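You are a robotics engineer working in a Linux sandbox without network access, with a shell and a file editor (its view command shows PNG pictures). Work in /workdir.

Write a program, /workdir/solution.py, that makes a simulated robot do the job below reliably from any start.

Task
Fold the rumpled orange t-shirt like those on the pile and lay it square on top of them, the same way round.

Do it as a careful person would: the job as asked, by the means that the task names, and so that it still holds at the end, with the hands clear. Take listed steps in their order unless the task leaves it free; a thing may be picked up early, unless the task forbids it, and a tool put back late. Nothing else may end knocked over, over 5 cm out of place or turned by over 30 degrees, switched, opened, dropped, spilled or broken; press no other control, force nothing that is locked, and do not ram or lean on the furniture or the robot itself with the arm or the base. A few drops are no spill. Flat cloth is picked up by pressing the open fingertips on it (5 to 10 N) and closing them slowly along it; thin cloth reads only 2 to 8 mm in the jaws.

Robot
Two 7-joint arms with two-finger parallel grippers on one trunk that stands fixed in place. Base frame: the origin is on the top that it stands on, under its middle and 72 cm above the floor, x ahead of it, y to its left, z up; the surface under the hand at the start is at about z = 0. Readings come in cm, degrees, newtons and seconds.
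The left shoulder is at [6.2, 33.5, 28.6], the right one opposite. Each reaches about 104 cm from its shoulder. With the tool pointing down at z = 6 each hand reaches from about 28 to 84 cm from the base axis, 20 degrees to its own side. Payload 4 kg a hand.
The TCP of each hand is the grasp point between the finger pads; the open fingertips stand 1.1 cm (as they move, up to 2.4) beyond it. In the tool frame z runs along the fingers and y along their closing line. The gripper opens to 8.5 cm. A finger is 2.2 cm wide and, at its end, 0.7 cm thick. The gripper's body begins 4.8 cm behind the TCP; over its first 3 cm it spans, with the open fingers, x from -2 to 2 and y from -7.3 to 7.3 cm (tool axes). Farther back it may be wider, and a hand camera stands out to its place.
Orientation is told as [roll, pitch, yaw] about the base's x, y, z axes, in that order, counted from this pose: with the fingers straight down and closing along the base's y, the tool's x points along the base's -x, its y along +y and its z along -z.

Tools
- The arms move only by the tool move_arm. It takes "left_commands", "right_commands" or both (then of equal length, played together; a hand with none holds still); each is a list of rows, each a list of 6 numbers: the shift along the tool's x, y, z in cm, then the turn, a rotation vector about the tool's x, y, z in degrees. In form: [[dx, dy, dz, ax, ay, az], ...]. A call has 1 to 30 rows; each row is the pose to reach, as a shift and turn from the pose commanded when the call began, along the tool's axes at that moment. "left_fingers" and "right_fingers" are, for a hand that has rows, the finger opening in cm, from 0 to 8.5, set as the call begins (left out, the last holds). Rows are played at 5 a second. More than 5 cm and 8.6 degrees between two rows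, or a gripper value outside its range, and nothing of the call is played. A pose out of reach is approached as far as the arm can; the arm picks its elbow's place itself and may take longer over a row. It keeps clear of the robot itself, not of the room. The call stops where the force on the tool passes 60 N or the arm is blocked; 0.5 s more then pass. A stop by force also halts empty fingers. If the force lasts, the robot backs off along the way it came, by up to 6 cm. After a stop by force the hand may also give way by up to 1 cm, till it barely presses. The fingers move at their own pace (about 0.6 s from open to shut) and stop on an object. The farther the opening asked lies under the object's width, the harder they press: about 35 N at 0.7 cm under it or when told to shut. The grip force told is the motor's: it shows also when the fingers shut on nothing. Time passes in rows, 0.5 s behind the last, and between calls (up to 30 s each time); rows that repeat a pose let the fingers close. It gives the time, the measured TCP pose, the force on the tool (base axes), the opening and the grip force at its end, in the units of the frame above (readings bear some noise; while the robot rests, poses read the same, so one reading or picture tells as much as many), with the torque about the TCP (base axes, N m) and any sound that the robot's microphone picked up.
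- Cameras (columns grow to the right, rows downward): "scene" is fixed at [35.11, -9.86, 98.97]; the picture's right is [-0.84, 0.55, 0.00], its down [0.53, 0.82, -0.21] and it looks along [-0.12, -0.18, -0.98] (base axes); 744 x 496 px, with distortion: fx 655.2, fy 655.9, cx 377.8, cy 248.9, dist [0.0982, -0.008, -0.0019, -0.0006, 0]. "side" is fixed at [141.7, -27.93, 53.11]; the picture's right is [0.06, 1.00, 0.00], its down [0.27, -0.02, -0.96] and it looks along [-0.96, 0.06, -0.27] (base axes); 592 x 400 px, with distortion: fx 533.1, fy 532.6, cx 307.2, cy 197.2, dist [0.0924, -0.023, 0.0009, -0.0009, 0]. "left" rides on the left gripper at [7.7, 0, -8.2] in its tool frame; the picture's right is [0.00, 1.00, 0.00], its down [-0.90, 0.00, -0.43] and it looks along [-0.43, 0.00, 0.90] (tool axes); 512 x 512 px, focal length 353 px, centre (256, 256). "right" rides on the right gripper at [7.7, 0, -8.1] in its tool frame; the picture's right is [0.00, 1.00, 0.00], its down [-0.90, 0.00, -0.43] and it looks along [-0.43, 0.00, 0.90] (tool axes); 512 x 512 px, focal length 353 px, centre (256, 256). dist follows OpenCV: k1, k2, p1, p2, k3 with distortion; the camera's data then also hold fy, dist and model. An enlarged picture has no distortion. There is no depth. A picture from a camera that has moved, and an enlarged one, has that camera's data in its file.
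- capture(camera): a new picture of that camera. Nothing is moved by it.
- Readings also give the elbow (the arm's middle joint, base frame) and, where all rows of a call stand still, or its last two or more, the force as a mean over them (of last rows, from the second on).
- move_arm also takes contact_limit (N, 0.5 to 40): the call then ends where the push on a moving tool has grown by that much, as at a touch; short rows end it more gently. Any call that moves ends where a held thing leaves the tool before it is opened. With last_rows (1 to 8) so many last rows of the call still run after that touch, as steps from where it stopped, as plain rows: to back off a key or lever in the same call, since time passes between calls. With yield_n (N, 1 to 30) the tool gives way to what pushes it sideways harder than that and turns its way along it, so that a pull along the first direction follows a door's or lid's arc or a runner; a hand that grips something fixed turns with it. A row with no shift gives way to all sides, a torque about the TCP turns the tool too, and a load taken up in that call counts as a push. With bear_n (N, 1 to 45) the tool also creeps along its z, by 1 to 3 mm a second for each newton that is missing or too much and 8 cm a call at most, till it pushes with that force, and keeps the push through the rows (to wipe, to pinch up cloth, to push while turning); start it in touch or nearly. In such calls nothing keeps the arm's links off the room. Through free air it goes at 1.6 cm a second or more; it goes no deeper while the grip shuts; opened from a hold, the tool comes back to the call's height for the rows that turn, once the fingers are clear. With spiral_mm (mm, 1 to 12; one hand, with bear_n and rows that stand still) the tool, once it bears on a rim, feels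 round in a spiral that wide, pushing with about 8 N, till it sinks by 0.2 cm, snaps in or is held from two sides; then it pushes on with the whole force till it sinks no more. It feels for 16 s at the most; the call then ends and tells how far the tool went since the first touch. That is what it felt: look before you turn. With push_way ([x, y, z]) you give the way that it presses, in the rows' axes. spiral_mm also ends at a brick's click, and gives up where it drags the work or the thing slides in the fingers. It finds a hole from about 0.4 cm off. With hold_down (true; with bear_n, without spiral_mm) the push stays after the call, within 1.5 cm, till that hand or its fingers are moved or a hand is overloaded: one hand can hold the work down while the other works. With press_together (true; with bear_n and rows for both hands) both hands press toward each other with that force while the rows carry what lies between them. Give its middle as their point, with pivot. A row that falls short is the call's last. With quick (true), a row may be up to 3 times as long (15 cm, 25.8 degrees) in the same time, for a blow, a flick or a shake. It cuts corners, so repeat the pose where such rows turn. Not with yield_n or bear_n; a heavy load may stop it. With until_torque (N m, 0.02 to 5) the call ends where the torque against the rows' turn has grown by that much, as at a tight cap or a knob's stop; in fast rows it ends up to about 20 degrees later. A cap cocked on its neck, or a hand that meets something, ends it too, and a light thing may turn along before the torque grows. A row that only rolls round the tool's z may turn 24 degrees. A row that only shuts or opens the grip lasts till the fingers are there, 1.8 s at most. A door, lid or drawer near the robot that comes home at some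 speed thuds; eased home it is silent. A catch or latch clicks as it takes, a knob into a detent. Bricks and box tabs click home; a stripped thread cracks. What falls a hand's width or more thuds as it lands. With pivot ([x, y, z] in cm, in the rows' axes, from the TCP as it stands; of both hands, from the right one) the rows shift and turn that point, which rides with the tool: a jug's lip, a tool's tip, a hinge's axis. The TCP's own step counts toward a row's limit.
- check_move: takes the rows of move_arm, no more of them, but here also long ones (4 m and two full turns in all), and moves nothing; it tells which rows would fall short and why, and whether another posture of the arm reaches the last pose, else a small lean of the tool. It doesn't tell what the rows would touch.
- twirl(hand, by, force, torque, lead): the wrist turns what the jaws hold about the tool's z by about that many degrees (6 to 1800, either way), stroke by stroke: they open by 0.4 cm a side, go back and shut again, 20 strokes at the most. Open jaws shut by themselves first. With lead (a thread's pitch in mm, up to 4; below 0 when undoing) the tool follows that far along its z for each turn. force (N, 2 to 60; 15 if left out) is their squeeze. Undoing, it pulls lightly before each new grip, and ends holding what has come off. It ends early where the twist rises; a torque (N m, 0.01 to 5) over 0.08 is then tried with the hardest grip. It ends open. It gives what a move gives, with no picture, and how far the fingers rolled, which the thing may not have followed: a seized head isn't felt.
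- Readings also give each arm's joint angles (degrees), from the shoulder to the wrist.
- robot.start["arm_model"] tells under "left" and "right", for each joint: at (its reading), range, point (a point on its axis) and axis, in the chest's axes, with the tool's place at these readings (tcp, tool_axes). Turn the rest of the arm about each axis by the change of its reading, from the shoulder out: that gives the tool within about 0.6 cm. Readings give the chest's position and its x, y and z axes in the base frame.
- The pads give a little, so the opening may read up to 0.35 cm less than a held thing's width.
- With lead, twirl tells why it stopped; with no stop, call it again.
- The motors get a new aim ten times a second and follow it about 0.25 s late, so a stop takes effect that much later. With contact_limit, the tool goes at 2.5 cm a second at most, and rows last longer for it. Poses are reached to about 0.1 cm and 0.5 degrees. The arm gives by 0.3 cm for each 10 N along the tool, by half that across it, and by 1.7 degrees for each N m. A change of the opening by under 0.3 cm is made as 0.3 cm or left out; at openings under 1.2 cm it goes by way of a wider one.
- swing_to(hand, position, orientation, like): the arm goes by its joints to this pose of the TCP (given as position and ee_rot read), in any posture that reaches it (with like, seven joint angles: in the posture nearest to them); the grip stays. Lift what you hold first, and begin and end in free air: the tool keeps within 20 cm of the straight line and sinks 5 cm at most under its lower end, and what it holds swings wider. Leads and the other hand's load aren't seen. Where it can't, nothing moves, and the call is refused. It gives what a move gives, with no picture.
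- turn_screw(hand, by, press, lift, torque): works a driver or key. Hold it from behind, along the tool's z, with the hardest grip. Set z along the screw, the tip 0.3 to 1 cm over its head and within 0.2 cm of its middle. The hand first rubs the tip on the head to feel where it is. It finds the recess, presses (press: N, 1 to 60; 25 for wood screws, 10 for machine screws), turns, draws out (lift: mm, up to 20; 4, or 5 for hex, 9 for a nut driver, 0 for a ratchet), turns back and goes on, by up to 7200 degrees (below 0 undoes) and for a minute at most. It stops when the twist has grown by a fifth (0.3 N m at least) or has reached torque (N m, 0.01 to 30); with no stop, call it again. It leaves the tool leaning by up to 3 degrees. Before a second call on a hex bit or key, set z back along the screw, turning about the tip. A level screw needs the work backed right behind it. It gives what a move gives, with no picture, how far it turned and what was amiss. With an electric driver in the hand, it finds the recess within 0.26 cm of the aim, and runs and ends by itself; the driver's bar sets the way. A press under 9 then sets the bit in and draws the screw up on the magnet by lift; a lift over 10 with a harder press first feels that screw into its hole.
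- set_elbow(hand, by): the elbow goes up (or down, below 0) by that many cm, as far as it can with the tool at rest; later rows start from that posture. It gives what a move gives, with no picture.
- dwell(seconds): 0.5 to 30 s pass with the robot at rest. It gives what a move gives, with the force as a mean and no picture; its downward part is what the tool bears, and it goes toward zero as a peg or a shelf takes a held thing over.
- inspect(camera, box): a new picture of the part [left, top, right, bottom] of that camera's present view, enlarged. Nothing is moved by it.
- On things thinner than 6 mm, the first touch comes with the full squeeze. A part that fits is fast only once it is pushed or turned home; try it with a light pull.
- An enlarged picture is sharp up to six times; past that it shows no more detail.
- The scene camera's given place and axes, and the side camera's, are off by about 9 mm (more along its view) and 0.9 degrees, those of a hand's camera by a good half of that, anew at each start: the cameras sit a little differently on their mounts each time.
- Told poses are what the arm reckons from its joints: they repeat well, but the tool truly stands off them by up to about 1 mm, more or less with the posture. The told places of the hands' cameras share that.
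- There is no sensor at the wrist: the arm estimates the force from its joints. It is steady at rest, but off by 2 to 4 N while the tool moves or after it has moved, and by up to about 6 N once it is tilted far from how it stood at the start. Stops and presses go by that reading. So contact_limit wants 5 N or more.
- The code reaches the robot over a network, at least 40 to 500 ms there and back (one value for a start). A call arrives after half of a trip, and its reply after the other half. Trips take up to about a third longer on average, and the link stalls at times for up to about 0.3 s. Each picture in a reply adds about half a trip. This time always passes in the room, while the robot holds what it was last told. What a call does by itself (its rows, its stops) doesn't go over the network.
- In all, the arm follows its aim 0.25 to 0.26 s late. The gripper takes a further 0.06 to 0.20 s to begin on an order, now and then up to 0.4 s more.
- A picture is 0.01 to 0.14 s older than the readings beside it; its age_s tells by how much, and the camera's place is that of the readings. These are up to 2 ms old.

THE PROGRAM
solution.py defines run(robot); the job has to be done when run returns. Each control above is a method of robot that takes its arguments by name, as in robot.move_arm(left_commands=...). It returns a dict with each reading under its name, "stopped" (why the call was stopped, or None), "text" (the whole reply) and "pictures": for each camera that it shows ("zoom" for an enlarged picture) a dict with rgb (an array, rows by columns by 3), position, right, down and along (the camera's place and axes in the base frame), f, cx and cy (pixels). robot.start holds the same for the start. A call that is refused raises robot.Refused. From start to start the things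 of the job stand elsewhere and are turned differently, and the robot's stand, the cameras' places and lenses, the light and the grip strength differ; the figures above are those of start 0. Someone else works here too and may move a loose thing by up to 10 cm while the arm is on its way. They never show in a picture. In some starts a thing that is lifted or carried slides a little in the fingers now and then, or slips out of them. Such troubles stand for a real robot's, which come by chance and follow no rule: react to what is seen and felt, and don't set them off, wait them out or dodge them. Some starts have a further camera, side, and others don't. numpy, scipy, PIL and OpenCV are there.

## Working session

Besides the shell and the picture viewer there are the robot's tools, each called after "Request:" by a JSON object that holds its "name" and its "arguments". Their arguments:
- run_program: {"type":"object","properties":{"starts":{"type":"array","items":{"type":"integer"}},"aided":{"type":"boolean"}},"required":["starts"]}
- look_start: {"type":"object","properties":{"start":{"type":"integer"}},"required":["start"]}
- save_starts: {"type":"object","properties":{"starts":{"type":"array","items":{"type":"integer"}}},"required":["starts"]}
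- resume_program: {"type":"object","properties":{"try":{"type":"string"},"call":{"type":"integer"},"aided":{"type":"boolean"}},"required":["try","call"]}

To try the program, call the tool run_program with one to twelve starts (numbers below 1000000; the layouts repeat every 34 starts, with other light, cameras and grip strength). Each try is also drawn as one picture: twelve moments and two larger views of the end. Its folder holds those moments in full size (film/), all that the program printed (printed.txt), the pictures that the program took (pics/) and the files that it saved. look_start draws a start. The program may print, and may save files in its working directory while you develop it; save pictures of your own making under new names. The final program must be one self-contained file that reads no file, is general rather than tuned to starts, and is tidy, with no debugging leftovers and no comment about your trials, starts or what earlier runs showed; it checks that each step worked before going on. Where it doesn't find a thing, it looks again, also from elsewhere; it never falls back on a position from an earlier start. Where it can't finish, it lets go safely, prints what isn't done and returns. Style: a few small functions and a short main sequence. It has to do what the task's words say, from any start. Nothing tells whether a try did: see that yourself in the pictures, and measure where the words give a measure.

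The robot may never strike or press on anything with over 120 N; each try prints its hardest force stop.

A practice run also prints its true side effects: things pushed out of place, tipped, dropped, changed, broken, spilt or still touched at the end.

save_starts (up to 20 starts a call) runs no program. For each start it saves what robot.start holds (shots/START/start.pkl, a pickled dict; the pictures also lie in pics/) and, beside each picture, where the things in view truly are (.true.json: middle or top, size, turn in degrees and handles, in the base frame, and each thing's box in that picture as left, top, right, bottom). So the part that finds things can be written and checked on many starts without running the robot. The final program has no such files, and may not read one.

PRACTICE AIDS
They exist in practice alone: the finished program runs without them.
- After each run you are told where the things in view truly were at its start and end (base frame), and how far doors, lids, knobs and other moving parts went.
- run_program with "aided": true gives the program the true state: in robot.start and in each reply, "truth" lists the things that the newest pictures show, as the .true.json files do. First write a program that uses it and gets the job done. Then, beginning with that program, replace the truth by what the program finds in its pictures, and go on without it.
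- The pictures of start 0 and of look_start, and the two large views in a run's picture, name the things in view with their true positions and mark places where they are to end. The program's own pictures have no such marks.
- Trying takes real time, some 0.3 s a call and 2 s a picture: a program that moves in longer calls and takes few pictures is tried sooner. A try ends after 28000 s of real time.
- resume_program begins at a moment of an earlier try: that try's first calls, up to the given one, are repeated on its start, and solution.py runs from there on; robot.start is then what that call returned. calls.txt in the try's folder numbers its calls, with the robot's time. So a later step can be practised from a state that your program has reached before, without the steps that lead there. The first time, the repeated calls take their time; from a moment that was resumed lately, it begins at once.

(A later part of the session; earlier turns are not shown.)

View /workdir/dev/v.png

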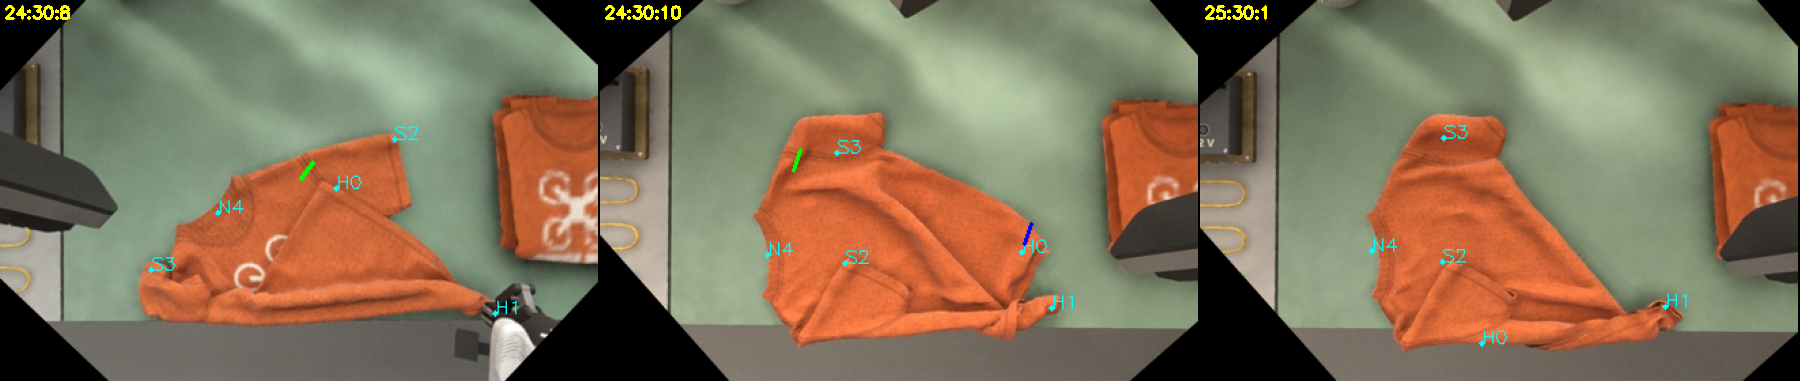

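View /workdir/runs/025_start30/film.png

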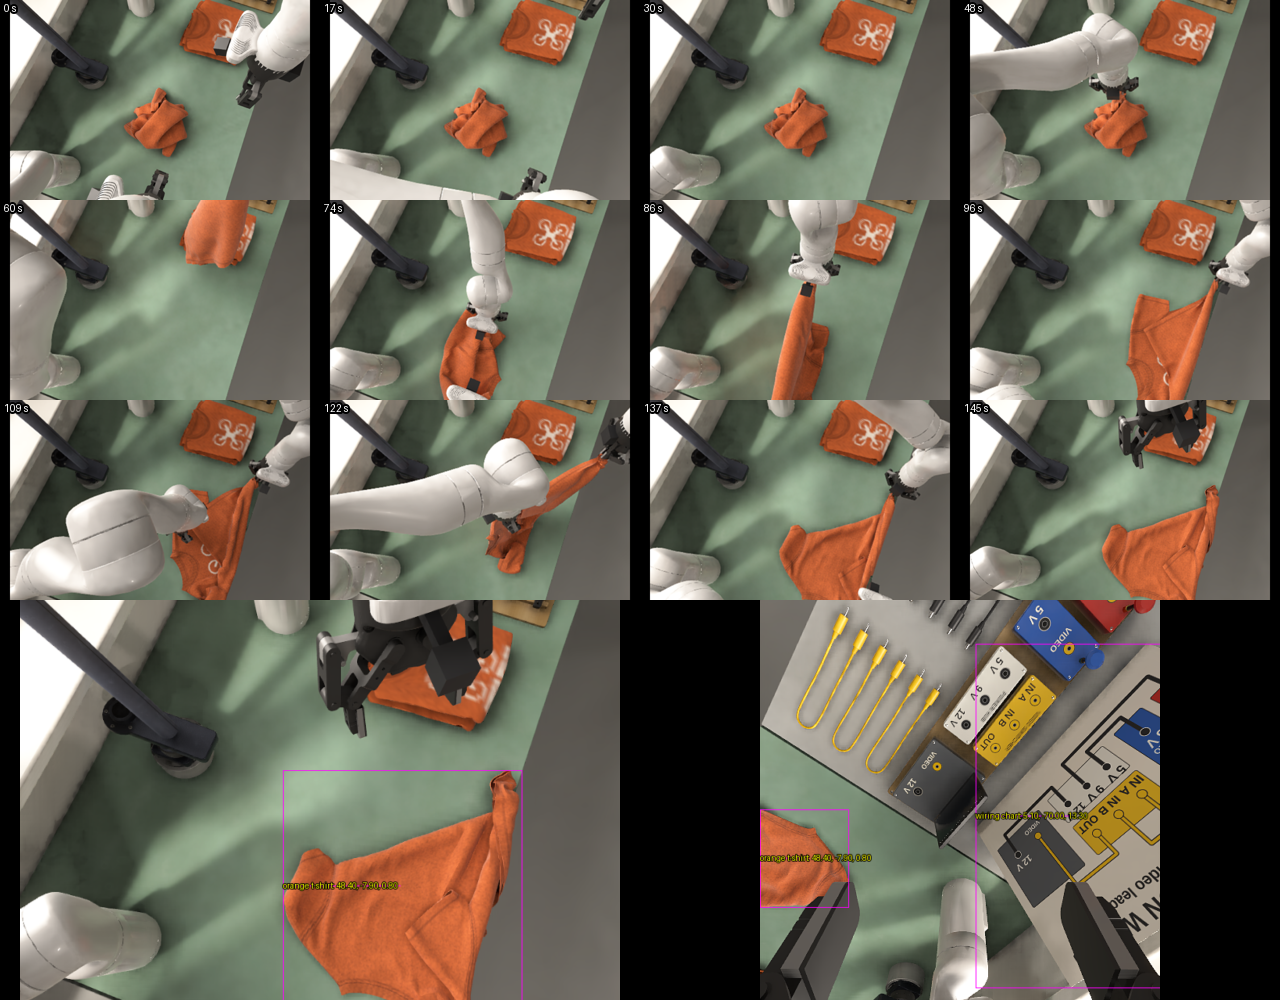

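```bash
cd /workdir && cat final.py
```

```text
"""Fold the rumpled orange t-shirt like those on the pile and lay it on top of them.

The robot looks, tells from the picture how far the job has got, and takes the next step:
spread the shirt, turn it print up, tuck each side under, then halve it onto the pile.
Lengths are in cm and angles in degrees, in the base frame.
"""
import cv2
import numpy as np
from numpy.linalg import norm
from scipy.optimize import least_squares
from scipy.spatial.transform import Rotation

SIDE = {"left": 1, "right": -1}
OTHER = {"left": "right", "right": "left"}
SHOULDER = {hand: np.array([6.0, 33.0 * side, 28.6]) for hand, side in SIDE.items()}
PARKED = {"left": [30, 62, 42, 230], "right": [30, -64, 42, 128]}
FINGERS_DOWN = np.diag([-1.0, 1.0, -1.0])
UPPER_ARM, FOREARM, WRIST_TO_TCP = 42.1, 31.4, 31.0
CAMERA_TILT = 25.5
LAYER = 0.17            # what one layer of cloth reads in the jaws
BODY_WIDTH, COLLAR_WIDTH, CUFF_WIDTH, PRINT_WIDTH, SLEEVE_LENGTH = 33.0, 11.3, 10.4, 13.0, 13.5
FLARE = 0.9             # how much narrower than the pile the strip is folded, as it widens when it is halved
PINCH_MARGIN = 2.5      # from the edge of the cloth to the middle of a pinch
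CELL, PLAN_CORNER, PLAN_SHAPE = 0.2, np.array([-5.0, -70.0]), (400, 650)
WAIST_MARGIN = 4.0      # the same at the waist, where the pinch has to hold the tucked side
DRAW_OUT, LAY_DOWN = ((0.57, 46), (1, 20)), ((0.7, 7),)    # ways of a trailing shirt
TIME_LIMIT = 1500       # seconds, after which no further step is begun


class Trouble(Exception):
    """A step did not work; the job goes on from what the next picture shows."""


# ---------------------------------------------------------------- geometry

def heading(vector):
    return np.degrees(np.arctan2(vector[1], vector[0]))


def direction(angle):
    return np.array([np.cos(np.radians(angle)), np.sin(np.radians(angle))])


def wrap(angle, period=360):
    return (angle + period / 2) % period - period / 2


class Frame:
    """Axes on the table: u along the given heading, v a quarter turn to the left of it."""

    def __init__(self, origin, angle):
        self.origin, self.angle = np.array(origin[:2], float), angle
        self.axes = np.array([direction(angle), direction(angle + 90)])

    def at(self, u, v):
        return self.origin + np.array([u, v]) @ self.axes

    def local(self, points):
        return (points - self.origin) @ self.axes.T


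# A hand's pose is [x, y, z, yaw, lean_x, lean_y]; the lean says where the fingers point off plumb.

def leaning(lean):
    return Rotation.from_rotvec([lean[1], -lean[0], 0], degrees=True).as_matrix()


def tool_axes(pose):
    return leaning(pose[4:]) @ Rotation.from_euler("z", pose[3], degrees=True).as_matrix() @ FINGERS_DOWN


def natural_yaw(hand, place):
    """The yaw at which the wrist is in the middle of its range."""
    return 180 + heading(place[:2] - SHOULDER[hand][:2])


def reachable(hand, pose, lean_way=None):
    """The pose with the least further lean that the arm's joints allow."""
    pose = np.r_[pose, 0, 0][:6].astype(float)
    outward = -direction(natural_yaw(hand, pose))
    extra = np.arange(-70, 70, 0.25)
    leans = pose[4:] + extra[:, None] * (outward if lean_way is None else lean_way)
    tilt = np.radians(norm(leans, axis=1)) + 1e-9
    fingers = np.c_[leans * (np.sin(tilt) / np.degrees(tilt))[:, None], -np.cos(tilt)]
    wrist = pose[:3] - WRIST_TO_TCP * fingers - SHOULDER[hand]
    radius, reach = norm(wrist[:, :2], axis=1), norm(wrist, axis=1)
    cosine = (reach ** 2 + FOREARM ** 2 - UPPER_ARM ** 2) / (2 * reach * FOREARM)
    slope = np.arctan2(wrist[:, 2], radius) - np.arccos(np.clip(cosine, -1, 1))
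    forearm = np.c_[wrist[:, :2] * (np.cos(slope) / radius)[:, None], np.sin(slope)]
    bend = np.degrees(np.arccos(np.clip((forearm * fingers).sum(1), -1, 1)))
    excess = np.maximum(0, [reach - 70, 26.5 - reach, bend - 108, 12 - wrist[:, :2] @ outward]).sum(0)
    pose[4:] = leans[np.argmin(30 * excess + np.abs(extra))]
    return pose


def raised(pose, by):
    return pose + [0, 0, by, 0, 0, 0]


# ---------------------------------------------------------------- pictures

def to_cm(cells):
    return np.asarray(cells, float)[..., ::-1] * CELL + PLAN_CORNER


def to_cells(points):
    return (np.asarray(points, float) - PLAN_CORNER)[..., ::-1] / CELL


def filled(outline):
    mask = np.zeros(PLAN_SHAPE, np.uint8)
    return cv2.fillPoly(mask, [np.round(to_cells(outline)).astype(np.int32)], 1)


def hull(points):
    return cv2.convexHull(points.astype(np.float32))[:, 0]


def points_of(mask):
    return to_cm(np.argwhere(mask)[:, ::-1])


def disc(radius):
    size = 2 * round(radius / CELL) + 1
    return cv2.getStructuringElement(cv2.MORPH_ELLIPSE, (size, size))


def project(picture, points):
    ray = points - picture["position"]
    depth = np.maximum(ray @ picture["along"], 1e-3)
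    return np.stack([picture["cx"] + picture["f"] * (ray @ picture["right"]) / depth,
                     picture["cy"] + picture["f"] * (ray @ picture["down"]) / depth], -1)


class Plan:
    """A picture redrawn as a true-to-scale plan of the level z."""

    def __init__(self, picture, z=0.4):
        self.camera, self.z = np.array(picture["position"]), z
        ground = to_cm(np.dstack(np.indices(PLAN_SHAPE)[::-1]))
        pixels = project(picture, np.dstack([ground, np.full(PLAN_SHAPE, z)])) - 0.5
        rgb = cv2.remap(picture["rgb"], pixels.astype(np.float32), None, cv2.INTER_LINEAR)
        self.rgb = cv2.GaussianBlur(rgb, (0, 0), 0.8).astype(float)
        red, green, blue = np.moveaxis(self.rgb, 2, 0)
        sunlit = (red > 200) & (red > 1.17 * green) & (green - blue < red - green)
        self.cloth = (sunlit | (red > 1.5 * green + 3) & (red > 1.8 * blue)).astype(np.uint8)

    def outlines(self, without=None):
        """Outlines of the orange things, largest first, leaving out the given pile."""
        mask = self.cloth.copy()
        if without:
            corners = np.array([[*xy, z] for xy in without.corners(1.5) for z in (0, without.top)])
            rays = corners - self.camera
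            seen = self.camera[:2] + rays[:, :2] * (self.z - self.camera[2]) / rays[:, 2:]
            mask[filled(hull(seen)) > 0] = 0
        mask = cv2.morphologyEx(cv2.morphologyEx(mask, cv2.MORPH_CLOSE, disc(0.4)), cv2.MORPH_OPEN, disc(0.4))
        found = cv2.findContours(mask, cv2.RETR_EXTERNAL, cv2.CHAIN_APPROX_NONE)[0]
        found = sorted(found, key=cv2.contourArea, reverse=True)
        return [to_cm(contour[:, 0]) for contour in found if cv2.contourArea(contour) * CELL ** 2 > 30]

    def print_in(self, outline):
        """Points of the white print inside an outline; None where it does not show."""
        inside = cv2.erode(filled(outline), disc(0.6)) > 0
        red, green, blue = np.moveaxis(self.rgb, 2, 0)
        white = points_of(inside & (red < 1.4 * green) & (blue > 1.7 * np.median(blue[inside])))
        if len(white) * CELL ** 2 < 20:
            return None
        return white[norm(white - np.median(white, axis=0), axis=1) < 11]


def extent(values):
    low, high = np.percentile(values, [1, 99], axis=0)
    return (low + high) / 2, high - low


class Pile(Frame):
    """The pile: origin in its middle, u toward the collar."""

    def __init__(self, origin, angle, size, top):
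        super().__init__(origin, angle)
        self.size, self.top = size, top

    def corners(self, margin):
        u, v = self.size / 2 + margin
        return [self.at(u, v), self.at(u, -v), self.at(-u, -v), self.at(-u, v)]


def pile_in(picture, top):
    """The pile is the orange thing that is oblong and has the print on it."""
    plan = Plan(picture, top - 1)
    for outline in map(hull, plan.outlines()):
        middle, sides, angle = cv2.minAreaRect(outline)
        printed = plan.print_in(outline)
        oblong = cv2.contourArea(outline) > 0.9 * np.prod(sides) and 18 < min(sides) and max(sides) < 28
        if oblong and printed is not None:
            angle += 90 * round((heading(middle - printed.mean(0)) - angle) / 90)
            return Pile(middle, angle % 360, np.ptp(Frame(middle, angle).local(outline), axis=0), top)
    return None


def table_edge(picture, y):
    """The x at which the colour of the table top ends."""
    column = int(to_cells([0, y])[0])
    strip = Plan(picture, 0).rgb[:, column - 40:column + 40]
    green = np.median(strip[..., 1] / (strip[..., 0] + strip[..., 2] + 1), axis=1)
    rows = np.arange(int(to_cells([38, 0])[1]), PLAN_SHAPE[0] - 8)
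    drop = np.minimum(green[rows - 4], green[rows - 7]) - np.maximum(green[rows + 4], green[rows + 7])
    drop[green[rows + 7] < 0.4] = 0
    return to_cm([0, rows[drop >= 0.8 * drop.max()].mean()])[0]


def pinch_spot(outline, tip):
    """A place just inside the cloth's tip, and the heading from the tip to it."""
    near = points_of(filled(outline))
    inward = heading(near[norm(near - tip, axis=1) < 5].mean(0) - tip)
    return tip + PINCH_MARGIN * direction(inward), inward


def is_cuff(outline, tip):
    """Whether the outline bends a cuff's width from the tip; from a corner of the hem it runs on straight."""
    corners = cv2.approxPolyDP(outline.astype(np.float32), 0.8, True)[:, 0]
    edges = heading((np.roll(corners, -1, axis=0) - corners).T)
    bends = abs(wrap(edges - np.roll(edges, 1)))
    return ((abs(norm(corners - tip, axis=1) - CUFF_WIDTH) < 2) & (bends > 25)).any()


def collar_in(frame, outline, about):
    """The v, near the given one, of the notch between the two points of the collar."""
    u, v = frame.local(outline).T

    def top(at):
        return u[abs(v - at) < 0.4].max(initial=0)

    def fit(at):
        points = at + np.array([-0.5, 0.5]) * COLLAR_WIDTH
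        return sum(min(top(point) - top(point + aside), 1.5) for point in points for aside in (-2, 2))

    return max(about + np.arange(-5, 5, 0.2), key=fit)


class Spread(Frame):
    """A shirt lying with its collar to the right: origin at its near hem corner, u along its side."""

    def __init__(self, plan, outline):
        super().__init__(outline[np.argmin(outline @ [1, -1])], -90)
        self.body, self.flat, self.smooth = points_of(filled(outline)), False, False
        for _ in range(2):
            u, v = self.local(outline).T
            side, hem = (u > 4) & (u < 24) & (abs(v) < 7), (v > 4) & (v < 16) & (abs(u) < 5)
            if min(side.sum(), hem.sum()) < 20:
                return
            slope, offset = np.polyfit(u[side], v[side], 1)
            super().__init__(self.at(np.median(u[hem]), offset), self.angle + np.degrees(np.arctan(slope)))
        self.width = np.median([np.ptp(self.chord(self.at(at, 0), self.angle + 90)) for at in range(8, 36, 2)])
        self.length = np.median([np.ptp(self.chord(self.at(0, at), self.angle)) for at in range(4, 16)])
        self.waver = max(np.std(v[side]), np.std(u[hem]))
        self.flat = self.waver < 1 and 41 < self.length < 50
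        printed = plan.print_in(outline)
        if printed is None:
            self.collar = collar_in(self, outline, BODY_WIDTH / 2)
            return
        self.print_at, self.print_size = extent(self.local(printed))
        centre = self.print_at[1] + max(PRINT_WIDTH - self.print_size[1], 0) / 2
        self.collar, self.tucked = collar_in(self, outline, centre), centre < 13
        self.smooth = (self.waver < 0.6 and 44.5 < self.length < 50 and 28.3 < self.print_at[0] < 33.5
                       and (self.print_size > [11.5, 11.5 if self.tucked else 8]).all())

    def chord(self, point, angle):
        """How far the cloth reaches back and forth from the point along the heading."""
        u, v = Frame(point, angle).local(self.body).T
        return (u[abs(v) < 0.6].min(), u[abs(v) < 0.6].max()) if (abs(v) < 0.6).any() else (0, 0)

    def near_side_to_collar(self):
        """How far the cloth reaches from the middle of the collar toward the robot, at the shoulder."""
        return -self.chord(self.at(39, self.collar), self.angle + 90)[0]

    def line_spots(self, at_hem, at_shoulder):
        """The pinches at both ends of a line down the shirt, given by its v at the hem and the shoulder."""
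        line = Frame(self.at(2, at_hem), heading(self.at(42, at_shoulder) - self.at(2, at_hem)))
        hem, shoulder = self.chord(line.origin, line.angle)
        return {"left": (line.at(hem + PINCH_MARGIN, 0), line.angle),
                "right": (line.at(shoulder - PINCH_MARGIN, 0), line.angle)}


# ---------------------------------------------------------------- arms

class Arms:
    """Both arms, moved by poses in the base frame."""

    def __init__(self, robot):
        self.robot, self.pose, self.holding = robot, {}, set()
        self.lens_shift = {hand: np.zeros(2) for hand in SIDE}
        self.read(robot.start)

    def read(self, reply):
        self.reply = reply
        for hand in SIDE:
            axes = Rotation.from_euler("xyz", reply[hand + "_ee_rot"], degrees=True).as_matrix() @ FINGERS_DOWN
            lean = direction(heading(axes[:, 2])) * np.degrees(np.arccos(np.clip(-axes[2, 2], -1, 1)))
            place = np.array(reply[hand + "_position"])
            yaw, natural = heading((leaning(lean).T @ axes @ FINGERS_DOWN)[:, 0]), natural_yaw(hand, place)
            self.pose[hand] = np.r_[place, natural + wrap(yaw - natural), lean]

    def layers(self, hand):
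        return self.reply[hand + "_width"] / LAYER

    def span(self):
        return norm(self.pose["left"][:3] - self.pose["right"][:3])

    def rows_along(self, paths):
        """Poses in steps that move_arm accepts, as an array [row, hand, pose]."""
        stops = np.array([[self.pose[hand]] + [np.r_[pose, 0, 0][:6] for pose in path]
                          for hand, path in paths.items()]).swapaxes(0, 1)
        rows = [stops[0]]
        for begin, end in zip(stops, stops[1:]):
            for count in range(int(norm((end - begin)[:, :3], axis=1).max() / 4.5) + 1, 90):
                leg = [[reachable(hand, pose) for hand, pose in zip(paths, poses)]
                       for poses in np.linspace(begin, end, count + 1)[1:]]
                steps = np.diff([rows[-1]] + leg, axis=0)
                if norm(steps[..., :3], axis=2).max() <= 4.7 and norm(steps[..., 3:], axis=2).max() <= 8:
                    break
            rows += leg
        return np.array(rows[1:])

    def move(self, paths, opening=None, rest=0, **options):
        """Take each hand through its list of poses, then rest there for some rows."""
        rows = self.rows_along(paths)
        rows = np.concatenate([rows] + [rows[-1:]] * rest)
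        while len(rows):
            turned = np.cumsum(norm(np.diff(rows[:30, :, 3:], axis=0), axis=2).max(1))
            part, rows = np.split(rows, [1 + np.searchsorted(turned, 160)])
            for hand, poses in zip(paths, part.swapaxes(0, 1)):
                axes = tool_axes(self.pose[hand])
                options[hand + "_commands"] = [
                    np.r_[(pose - self.pose[hand])[:3] @ axes,
< truncated lines 337-421 >
            self.carry([((left + right)[:2] / 2, 24, heading(left - right), span, 0)], rest=2)
            tension = self.tension()
            if tension > 4 or span >= most:
                break
            span = min(span + (2.5 if tension < 2.3 else 1.2), most)
        return self.span() - max(tension - 4, 0) / 2

    def let_go(self, hands, opening=3.5):
        self.holding -= set(hands)
        self.move({hand: [self.pose[hand]] for hand in hands}, opening, rest=2)
        self.move({hand: [raised(self.pose[hand], 12)] for hand in hands})


# ---------------------------------------------------------------- finding things

class Bench:
    """What has been measured of the work place: the pile and the table's front edge."""

    def __init__(self, arms):
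        self.arms, self.turns = arms, 0
        for place in ([36, 10], [36, 35], [36, -15], [50, 20]):
            first = arms.look("left", place)
            self.pile = pile_in(first, top=4.0)
            if self.pile:
                break
        else:
            raise Trouble("no pile of folded shirts in view")
        self.edge = table_edge(first, self.pile.origin[1] - 25)
        self.calibrate()

    def calibrate(self):
        """Sight the pile from three poses to get its height and the aiming error of the left camera."""
        middle, top = self.pile.origin, self.pile.top
        pictures = [self.arms.look("left", middle + [0, aside], yaw=yaw)
                    for aside, yaw in ((-18, 110), (0, 100), (0, 260))]
        column, row = to_cells(middle).astype(int)
        patches = [Plan(picture, top).rgb[row - 48:row + 48, column - 48:column + 48, 2] for picture in pictures]
        window = cv2.createHanningWindow((96, 96), cv2.CV_64F)
        shifts = [cv2.phaseCorrelate(patches[1].copy(), patch.copy(), window)[0] for patch in patches]
        pixels = [project(picture, np.r_[middle + CELL * np.array(shift[::-1]), top])
                  for picture, shift in zip(pictures, shifts)]
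        fit = least_squares(lambda x: np.ravel([project(picture, x[:3]) + x[3:] - pixel
                                                for picture, pixel in zip(pictures, pixels)]), [*middle, top, 0, 0])
        if norm(fit.fun) < 4:
            self.pile.top, self.arms.lens_shift["left"] = fit.x[2], fit.x[3:]

    def find_pile(self):
        """Measure the pile afresh from above; it may have been moved."""
        found = pile_in(self.arms.look("left", self.pile.origin), self.pile.top)
        if found and abs(found.size - self.pile.size).max() < 1.5:
            self.pile = found

    @property
    def middle(self):
        """The middle of the free stretch beside the pile."""
        return np.array([min(35, self.edge - 15), self.pile.origin[1] - 38.5])

    @property
    def strip_width(self):
        """The width to which the sides are tucked."""
        return self.pile.size[1] - FLARE

    def find_shirt(self):
        """The plan and the outline of the shirt, seen from about above it."""
        for offset in ([2, 4], [2, -18], [2, 26]):
            place = self.middle + offset
            for _ in range(2):
                plan = Plan(self.arms.look("left", place))
                outlines = plan.outlines(without=self.pile)
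                if not outlines or norm(outlines[0].mean(0) - place) < 16:
                    break
                place = np.clip(outlines[0].mean(0), [28, -35], [50, 40])
            if outlines:
                return plan, outlines[0]
        return None, None


# ---------------------------------------------------------------- spreading

def best_tip(outline):
    """The point that juts out most, which is likely a sleeve or a corner of the hem."""
    mask = filled(outline)
    core = cv2.morphologyEx(mask, cv2.MORPH_OPEN, disc(4))
    column, row = np.round(to_cells(outline)).astype(int).T
    jut = np.minimum(cv2.distanceTransform(1 - core, cv2.DIST_L2, 5)[row, column] * CELL, 20)
    middle = points_of(mask).mean(0)
    crowded = np.min([norm(outline - post, axis=1) for post in ([0, 0], [6, 33], [6, -33])], axis=0) < 13
    return outline[np.argmax(jut + 0.3 * norm(outline - middle, axis=1) - 100 * crowded)]


def pinch_tip(arms, hand, outline, tip):
    """Pinch a tip of the shirt with one hand; close to its shoulder the hand has to face outward."""
    place, ridge = pinch_spot(outline, tip)
    if norm(place - SHOULDER[hand][:2]) < 24:
        ridge = natural_yaw(hand, place)
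    arms.move({OTHER[hand]: [PARKED[OTHER[hand]]]})
    arms.pinch({hand: (place, ridge)}, opening=4)


def trail(arms, bench, hand, way):
    """Let the shirt hang from one hand, then draw it out along the table toward that hand's side.
    Each stop of the way gives a part of the whole run and the height there."""
    x, y, yaw = bench.middle[0], bench.pile.origin[1], 180 - 90 * SIDE[hand]
    begin, end = (max(y - 64, -32), y) if hand == "left" else (min(y, 24), y - 66)
    lift, draw = ([[x, begin + (end - begin) * part, z, yaw] for part, z in stops]
                  for stops in (((0.15, 60), (0, 60)), way))
    arms.move({hand: [raised(arms.pose[hand], 20)] + lift}, rest=4)
    arms.move({hand: draw})


def pinch_far_end(arms, bench, hand):
    """With the hand that is free, take the end of the shirt that trails farthest behind the other."""
    head, behind = arms.pose[OTHER[hand]][:2], np.array([0, SIDE[hand]])
    outlines = Plan(arms.look(hand, head + 35 * behind, height=44)).outlines(without=bench.pile)
    end = outlines[0][np.argmax(outlines[0] @ behind)] if outlines else head
    if not 17 < (end - head) @ behind < 58:
        raise Trouble("the trailing end of the shirt is not in view")
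    arms.pinch({hand: (pinch_spot(outlines[0], end)[0], heading(head - end))}, opening=4)


def lay_outward(arms, bench, y, span, height, settle=0):
    """Let the shirt hang from both hands near the robot, settle for some rows, and lay it down away from it.
    The elbows stay clear of the wall, and the hands end short of the edge, so that the shirt cannot slide off."""
    near = max(17, bench.edge - 34.5)
    way = [(near + 11, height), *[(near, height - 8)] * (1 + settle), (near + 2, height - 16),
           (near + 28, 8), (near + 33, 5), (bench.edge - 2.5, 4)]
    arms.carry([(np.array([x, y]), z, 90, span, 0) for x, z in way])


def lay_flat(arms, bench):
    """Holding a hem corner and the shoulder above it, lay the shirt flat beside the pile."""
    lay_outward(arms, bench, bench.middle[1], arms.lift_taut(most=43), 46, settle=7)
    arms.let_go(SIDE)


def free_corner(line, outline):
    """The corner that juts out from the line between the hands, and how far along that line it lies."""
    u, v = line.local(outline).T
    corner = np.argmax(np.hypot(0.7 * (u - u.max() / 2), v) - 100 * (v > 0.7 * v.min()))
    return outline[corner], u[corner] / u.max()


def sleeve_edge(line, outline, cuff, distance):
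    """The point of a sleeve's upper edge at that distance from the cuff, whose own edge runs toward the line."""
    return outline[np.argmin(line.local(outline)[:, 1] + 10 * abs(norm(outline - cuff, axis=1) - distance))]


def lay_by_two_corners(arms, bench, hand):
    """Hung from the corner in this hand, the shirt trails the opposite one; lay it down by both.
    The left hand keeps its hold. Gives the line between the hands and the shirt's new outline."""
    trail(arms, bench, hand, DRAW_OUT)
    pinch_far_end(arms, bench, OTHER[hand])
    span = arms.lift_taut(most=58)
    y = bench.middle[1] + 26 - span / 2
    lay_outward(arms, bench, y, span, 42)
    arms.let_go(["right"], opening=5)
    outlines = Plan(arms.look("right", [bench.middle[0] + 1, y])).outlines(without=bench.pile)
    if not outlines:
        raise Trouble("the shirt is not in view")
    return Frame(arms.pose["left"], -90), outlines[0]


def spread(arms, bench, outline):
    """From any state of the shirt to the shirt lying flat. Each lay by two corners shows a third. Once that
    is a cuff near the left hand, this hand holds the hem, and the right one takes the shoulder above it."""
    tip = best_tip(outline)
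    cuff = is_cuff(outline, tip)
    for _ in range(5):
        hand = "right" if tip[1] < (25 if cuff else -30) else "left"
        pinch_tip(arms, hand, outline, tip)
        line, outline = lay_by_two_corners(arms, bench, hand)
        tip, along = free_corner(line, outline)
        cuff = is_cuff(outline, tip)
        if cuff and along < 0.5 and line.local(tip)[1] < -22:
            shoulder = pinch_spot(outline, sleeve_edge(line, outline, tip, SLEEVE_LENGTH))[0]
            arms.pinch({"right": (shoulder, heading(shoulder - line.origin))}, opening=4.5)
            if arms.layers("right") < 3:
                return lay_flat(arms, bench)
        arms.let_go(sorted(arms.holding), opening=5)
        if cuff:
            tip = sleeve_edge(line, outline, tip, SLEEVE_LENGTH / 2)
    raise Trouble("the shirt does not fall open")


def turn_over(arms, bench, shirt):
    """Take the shirt by its near side and lay it down again, the other face up."""
    at_shoulder = shirt.collar - min(shirt.near_side_to_collar() - PINCH_MARGIN, 14)
    arms.pinch(shirt.line_spots(PINCH_MARGIN, at_shoulder), opening=4)
    lay_flat(arms, bench)


# ---------------------------------------------------------------- folding

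def tuck_near_side(arms, bench, shirt):
    """Lift the shirt by its near fold line and lay it back with the flap beneath."""
    arms.pinch(shirt.line_spots((BODY_WIDTH - bench.strip_width) / 2, shirt.collar - bench.strip_width / 2))
    span, edge, x_end = arms.span(), bench.edge, min(bench.edge - 25, 30)
    way = [(34, 14, 1), (50, 41, 2), (edge + 5, 30, 2), (edge + 5, 9, 2), (edge - 2, 4.5, 2),
           (x_end + 4, 4, 2), (x_end, 3.2, 0.6)]
    arms.carry([(np.array([x, bench.middle[1]]), z, 90, span + stretch, 0) for x, z, stretch in way])
    arms.let_go(SIDE, opening=3)


def tuck_far_side(arms, bench, shirt):
    """Raise the far fold line until its flap hangs, and lay it back with the flap beneath."""
    width = bench.strip_width
    excess = shirt.near_side_to_collar() - width / 2
    arms.pinch(shirt.line_spots(width, shirt.collar + (width - excess) / 2))
    left, right = arms.pose["left"], arms.pose["right"]
    span, line = arms.span(), Frame((left + right) / 2, heading(left - right))
    way = [(4, 7, 1, 2), (15, 12, 1.5, 8), (17, 10, 1.5, 9), (6, 4.5, 1.5, 1), (-1.2, 3.2, 0.6, 0)]
    arms.carry([(line.at(0, v), z, line.angle, span + stretch, rise) for v, z, stretch, rise in way])
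    arms.let_go(SIDE, opening=3)


def halve_onto_pile(arms, bench, shirt):
    """Lift the strip by its waist and lay it on the pile, the collar half uppermost."""
    pile = bench.pile
    waist = min(shirt.length / 2 - 0.5, shirt.length - pile.size[0] - 0.7)
    near, far = shirt.chord(shirt.at(waist, 0), shirt.angle + 90)
    arms.pinch({"left": (shirt.at(waist, near + WAIST_MARGIN), shirt.angle + 90),
                "right": (shirt.at(waist, far - WAIST_MARGIN), shirt.angle + 90)}, opening=7, splay=17)
    span, lifted = arms.span() + 0.5, shirt.at(waist - 13, (near + far) / 2)
    begin, end = shirt.angle - 90, pile.angle - 90
    above, fold = pile.at(11, 0), 2.9 - pile.size[0] / 2
    swing = [(lifted + (above - lifted) * part + [4 * np.sin(np.pi * part), 0], z, begin + wrap(end - begin) * part, span, 0)
             for part, z in ((0, 28), (0.3, 31), (0.65, 31), (1, 31))]
    lay = [(pile.at(u, 0), pile.top + z, end, span, 0) for u, z in ((11, 22), (2, 17), (-6, 8), (fold, 4))]
    arms.carry(swing + lay)
    arms.let_go(SIDE, opening=3)


def lies_square(arms, bench):
    """Whether the top of the pile shows the whole print in the middle, with nothing standing out."""
    pile = bench.pile
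    plan = Plan(arms.look("left", pile.origin), pile.top + 2)
    outlines = plan.outlines()
    if not outlines:
        raise Trouble("the pile is not in view")
    outline = hull(min(outlines, key=lambda found: norm(found.mean(0) - pile.origin)))
    printed = plan.print_in(outline)
    if printed is None:
        return False
    (along, across), size = extent(pile.local(printed))
    overhang = np.abs(pile.local(outline)).max(0) - pile.size / 2
    return abs(across) < 2 and -6 < along < -1.5 and size.min() > 11 and overhang.max() < 2.2


def take_off_pile(arms, bench):
    arms.pinch({"left": (bench.pile.origin, 0)}, opening=5, level=bench.pile.top + 1)
    trail(arms, bench, "left", LAY_DOWN)
    arms.let_go(["left"], opening=5)


# ---------------------------------------------------------------- the job

def next_step(arms, bench):
    """Look at the shirt and take the step that it is ready for. Gives the outcome once there is one."""
    bench.find_pile()
    plan, outline = bench.find_shirt()
    if outline is None:
        if lies_square(arms, bench):
            return "Not done: the rumpled shirt is nowhere in view."
        return take_off_pile(arms, bench)
    shirt = Spread(plan, outline)
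    if not shirt.smooth:
        bench.turns = bench.turns + 1 if shirt.flat and shirt.width > 22 and bench.turns < 3 else 0
        return turn_over(arms, bench, shirt) if bench.turns else spread(arms, bench, outline)
    if not shirt.tucked:
        return tuck_near_side(arms, bench, shirt)
    if shirt.width > bench.strip_width + 2:
        return tuck_far_side(arms, bench, shirt)
    if shirt.width < bench.strip_width - 2 or abs(shirt.print_at[1] - shirt.width / 2) > 1.5:
        return spread(arms, bench, outline)
    halve_onto_pile(arms, bench, shirt)
    if lies_square(arms, bench):
        return "The shirt lies folded on the pile."
    return take_off_pile(arms, bench)


def put_down(arms, bench):
    """Lay what is still held in the middle of the free stretch, and clear the hands."""
    try:
        if any(arms.pose[hand][2] > 8 or arms.pose[hand][0] > bench.edge - 2 for hand in arms.holding):
            hand = max(arms.holding)
            arms.let_go([OTHER[hand]], opening=5)
            arms.move({OTHER[hand]: [PARKED[OTHER[hand]]]})
            trail(arms, bench, hand, LAY_DOWN)
        arms.let_go(SIDE, opening=5)
    except Trouble:
        arms.holding.clear()
        arms.read(arms.robot.move_arm(left_commands=[[0, 0, -2, 0, 0, 0]] * 4, left_fingers=5,
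                                      right_commands=[[0, 0, -2, 0, 0, 0]] * 4, right_fingers=5))
        arms.home()


def run(robot):
    arms = Arms(robot)
    arms.home()
    try:
        bench = Bench(arms)
    except Trouble as trouble:
        print(f"Not done: {trouble}.")
        return
    while arms.reply["clock"] < TIME_LIMIT:
        try:
            outcome = next_step(arms, bench)
            if outcome:
                print(outcome)
                return
        except Trouble as trouble:
            print(f"Trying again: {trouble}.")
            put_down(arms, bench)
    print("Not done: the shirt does not lie neatly folded on the pile.")
```

```bash
cd /workdir && cat dev/foot.py && cat dev/x5.py && cat dev/build.sh
```

```text
# ======== dev only ========
import pickle, time, os, traceback
_LOG=open('log.txt','a',buffering=1)
np.set_printoptions(precision=1,suppress=True,linewidth=200)
def log(*a): print(*a,file=_LOG)
class _D: n=0; last=None; truth=None; calls=0; name=None; im=None; limit=380; stop_at_end=True
class _Stop(BaseException): pass
class _Spy:
    def __init__(s,r): s._r=r; s.Refused=r.Refused; s.start=r.start if 'left_position' in r.start else r.dwell(seconds=.5)
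    def __getattr__(s,k):
        f=getattr(s._r,k)
        def g(**a):
            t0=time.time(); r=f(**a); _D.calls+=1
            if r.get('clock',0)>_D.limit: raise _Stop()
            if k=='capture':
                _D.truth=next((t for t in r.get('truth',[]) if t['name']=='orange t-shirt'),None)
                _D.pile=next((t for t in r.get('truth',[]) if t['name'].startswith('folded')),None)
            elif k in('move_arm','swing_to'):
                for h in SIDE:
                    if h+'_commands' in a or a.get('hand')==h:
                        log('   ',_D.calls,h[0],np.array(r[h+'_position']),'F',r[h+'_ft_force'],'w',r[h+'_width'],'n',len(a.get(h+'_commands',[])),'t%.0f'%r['clock'],'r%.0f'%(time.time()-t0),np.array(r[h+'_joint angles']).astype(int),(r['stopped'] or '')[:80])
            return r
        return g
_look=Arms.look
def look(s,hand,place,height=58,yaw=None):
    pic=_look(s,hand,place,height,yaw); _D.n+=1; _D.name='v%02d'%_D.n; t=_D.truth
    pickle.dump((pic,t),open(_D.name+'.pkl','wb'))
    ground=to_cm(np.dstack(np.indices(PLAN_SHAPE)[::-1])); px=project(pic,np.dstack([ground,np.full(PLAN_SHAPE,.4)]))-.5
    im=cv2.remap(pic['rgb'],px.astype('f4'),None,cv2.INTER_LINEAR)[...,::-1].copy()
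    if t:
        for k,c in enumerate(t['own_corners']+[t['neck']]):
            q=tuple(int(v) for v in to_cells(c[:2])); cv2.putText(im,'HHSSN'[k]+str(k),q,0,.45,(255,255,0),1); cv2.circle(im,q,2,(255,255,0),-1)
    log('LOOK',_D.name,'call',_D.calls,hand,np.array(place),height,t and (t['own_corners'],t['neck'],t['lies_open'],t['top_z']),_D.pile and (_D.pile['centre'],_D.pile['yaw']))
    _D.im=im; cv2.imwrite(_D.name+'.png',im); return pic
Arms.look=look
_pinch=Arms.pinch
def pinch(s,spots,*a,**k):
    for h,(p,r) in spots.items():
        if _D.im is not None:
            cv2.line(_D.im,*[tuple(int(v) for v in to_cells(p+e*direction(r+90))) for e in(-1.5,1.5)],(255,0,0) if h=='left' else (0,255,0),2)
    if _D.im is not None: cv2.imwrite(_D.name+'.png',_D.im)
    try: _pinch(s,spots,*a,**k)
    finally: log('PINCH',{h:(np.round(p,1).tolist(),round(float(r)),s.reply[h+'_width']) for h,(p,r) in spots.items()},'span %.1f'%s.span())
Arms.pinch=pinch
_sp=Spread.__init__
def _spi(s,*a):
    _sp(s,*a); log('SPREAD',{k:np.round(np.array(v,float),1).tolist() for k,v in vars(s).items() if k not in('body','axes','chest') and v is not None})
Spread.__init__=_spi
def _wrap(name):
    f=globals()[name]
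    def g(*a,**k):
        log('STEP',name,'call',_D.calls)
        try: r=f(*a,**k)
        except Trouble as e: log('TROUBLE',name,e); raise
        if r is not None: log('RESULT',name,r)
        return r
    globals()[name]=g
for _n in 'spread free_corner lay_flat take_off_pile turn_over tuck_near_side tuck_far_side halve_onto_pile lies_square put_down'.split():
    if _n in globals(): _wrap(_n)
_te=Arms.tension
def _tei(s):
    t=_te(s); log('TENSION %.1f span %.1f'%(t,s.span()),s.reply['left_width'],s.reply['right_width']); return t
Arms.tension=_tei
_fp=Bench.find_pile
def _fpi(s):
    _fp(s); p=s.pile; log('PILE',p.origin,'%.1f'%p.angle,p.size,'top %.2f'%p.top,'edge %.1f'%s.edge,'lens',s.arms.lens_shift['left'])
Bench.find_pile=_fpi
_run=run
_ls=lies_square
def lies_square(*a):
    r=_ls(*a)
    if _D.stop_at_end: raise _Stop()
    return r
def run(robot):
    try: _run(_Spy(robot))
    except _Stop: print('dev stop')
    except Exception: log(traceback.format_exc()); print(traceback.format_exc()[-600:])
class _B(Bench):
    def __init__(s,arms,edge,py):
        s.arms=arms; s.turns=0; s.edge=edge; s.pile=Pile([edge-21,py+.3],180,np.array([23.2,21.]),4.)
def _run(robot):
    arms=Arms(robot); arms.holding={'left','right'}; b=_B(arms,EDGE,PY)
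    arms.move({"left": [arms.pose["left"] + [0, 0, 6, TWIST, 0, 0]]})
    lay_flat(arms,b)
    Spread(*b.find_shirt())
#!/bin/sh
# build.sh [extra python lines]
cd /workdir; cat final.py dev/foot.py > solution.py; [ -n "$1" ] && printf '%s\n' "$1" >> solution.py; python3 -m py_compile solution.py
```

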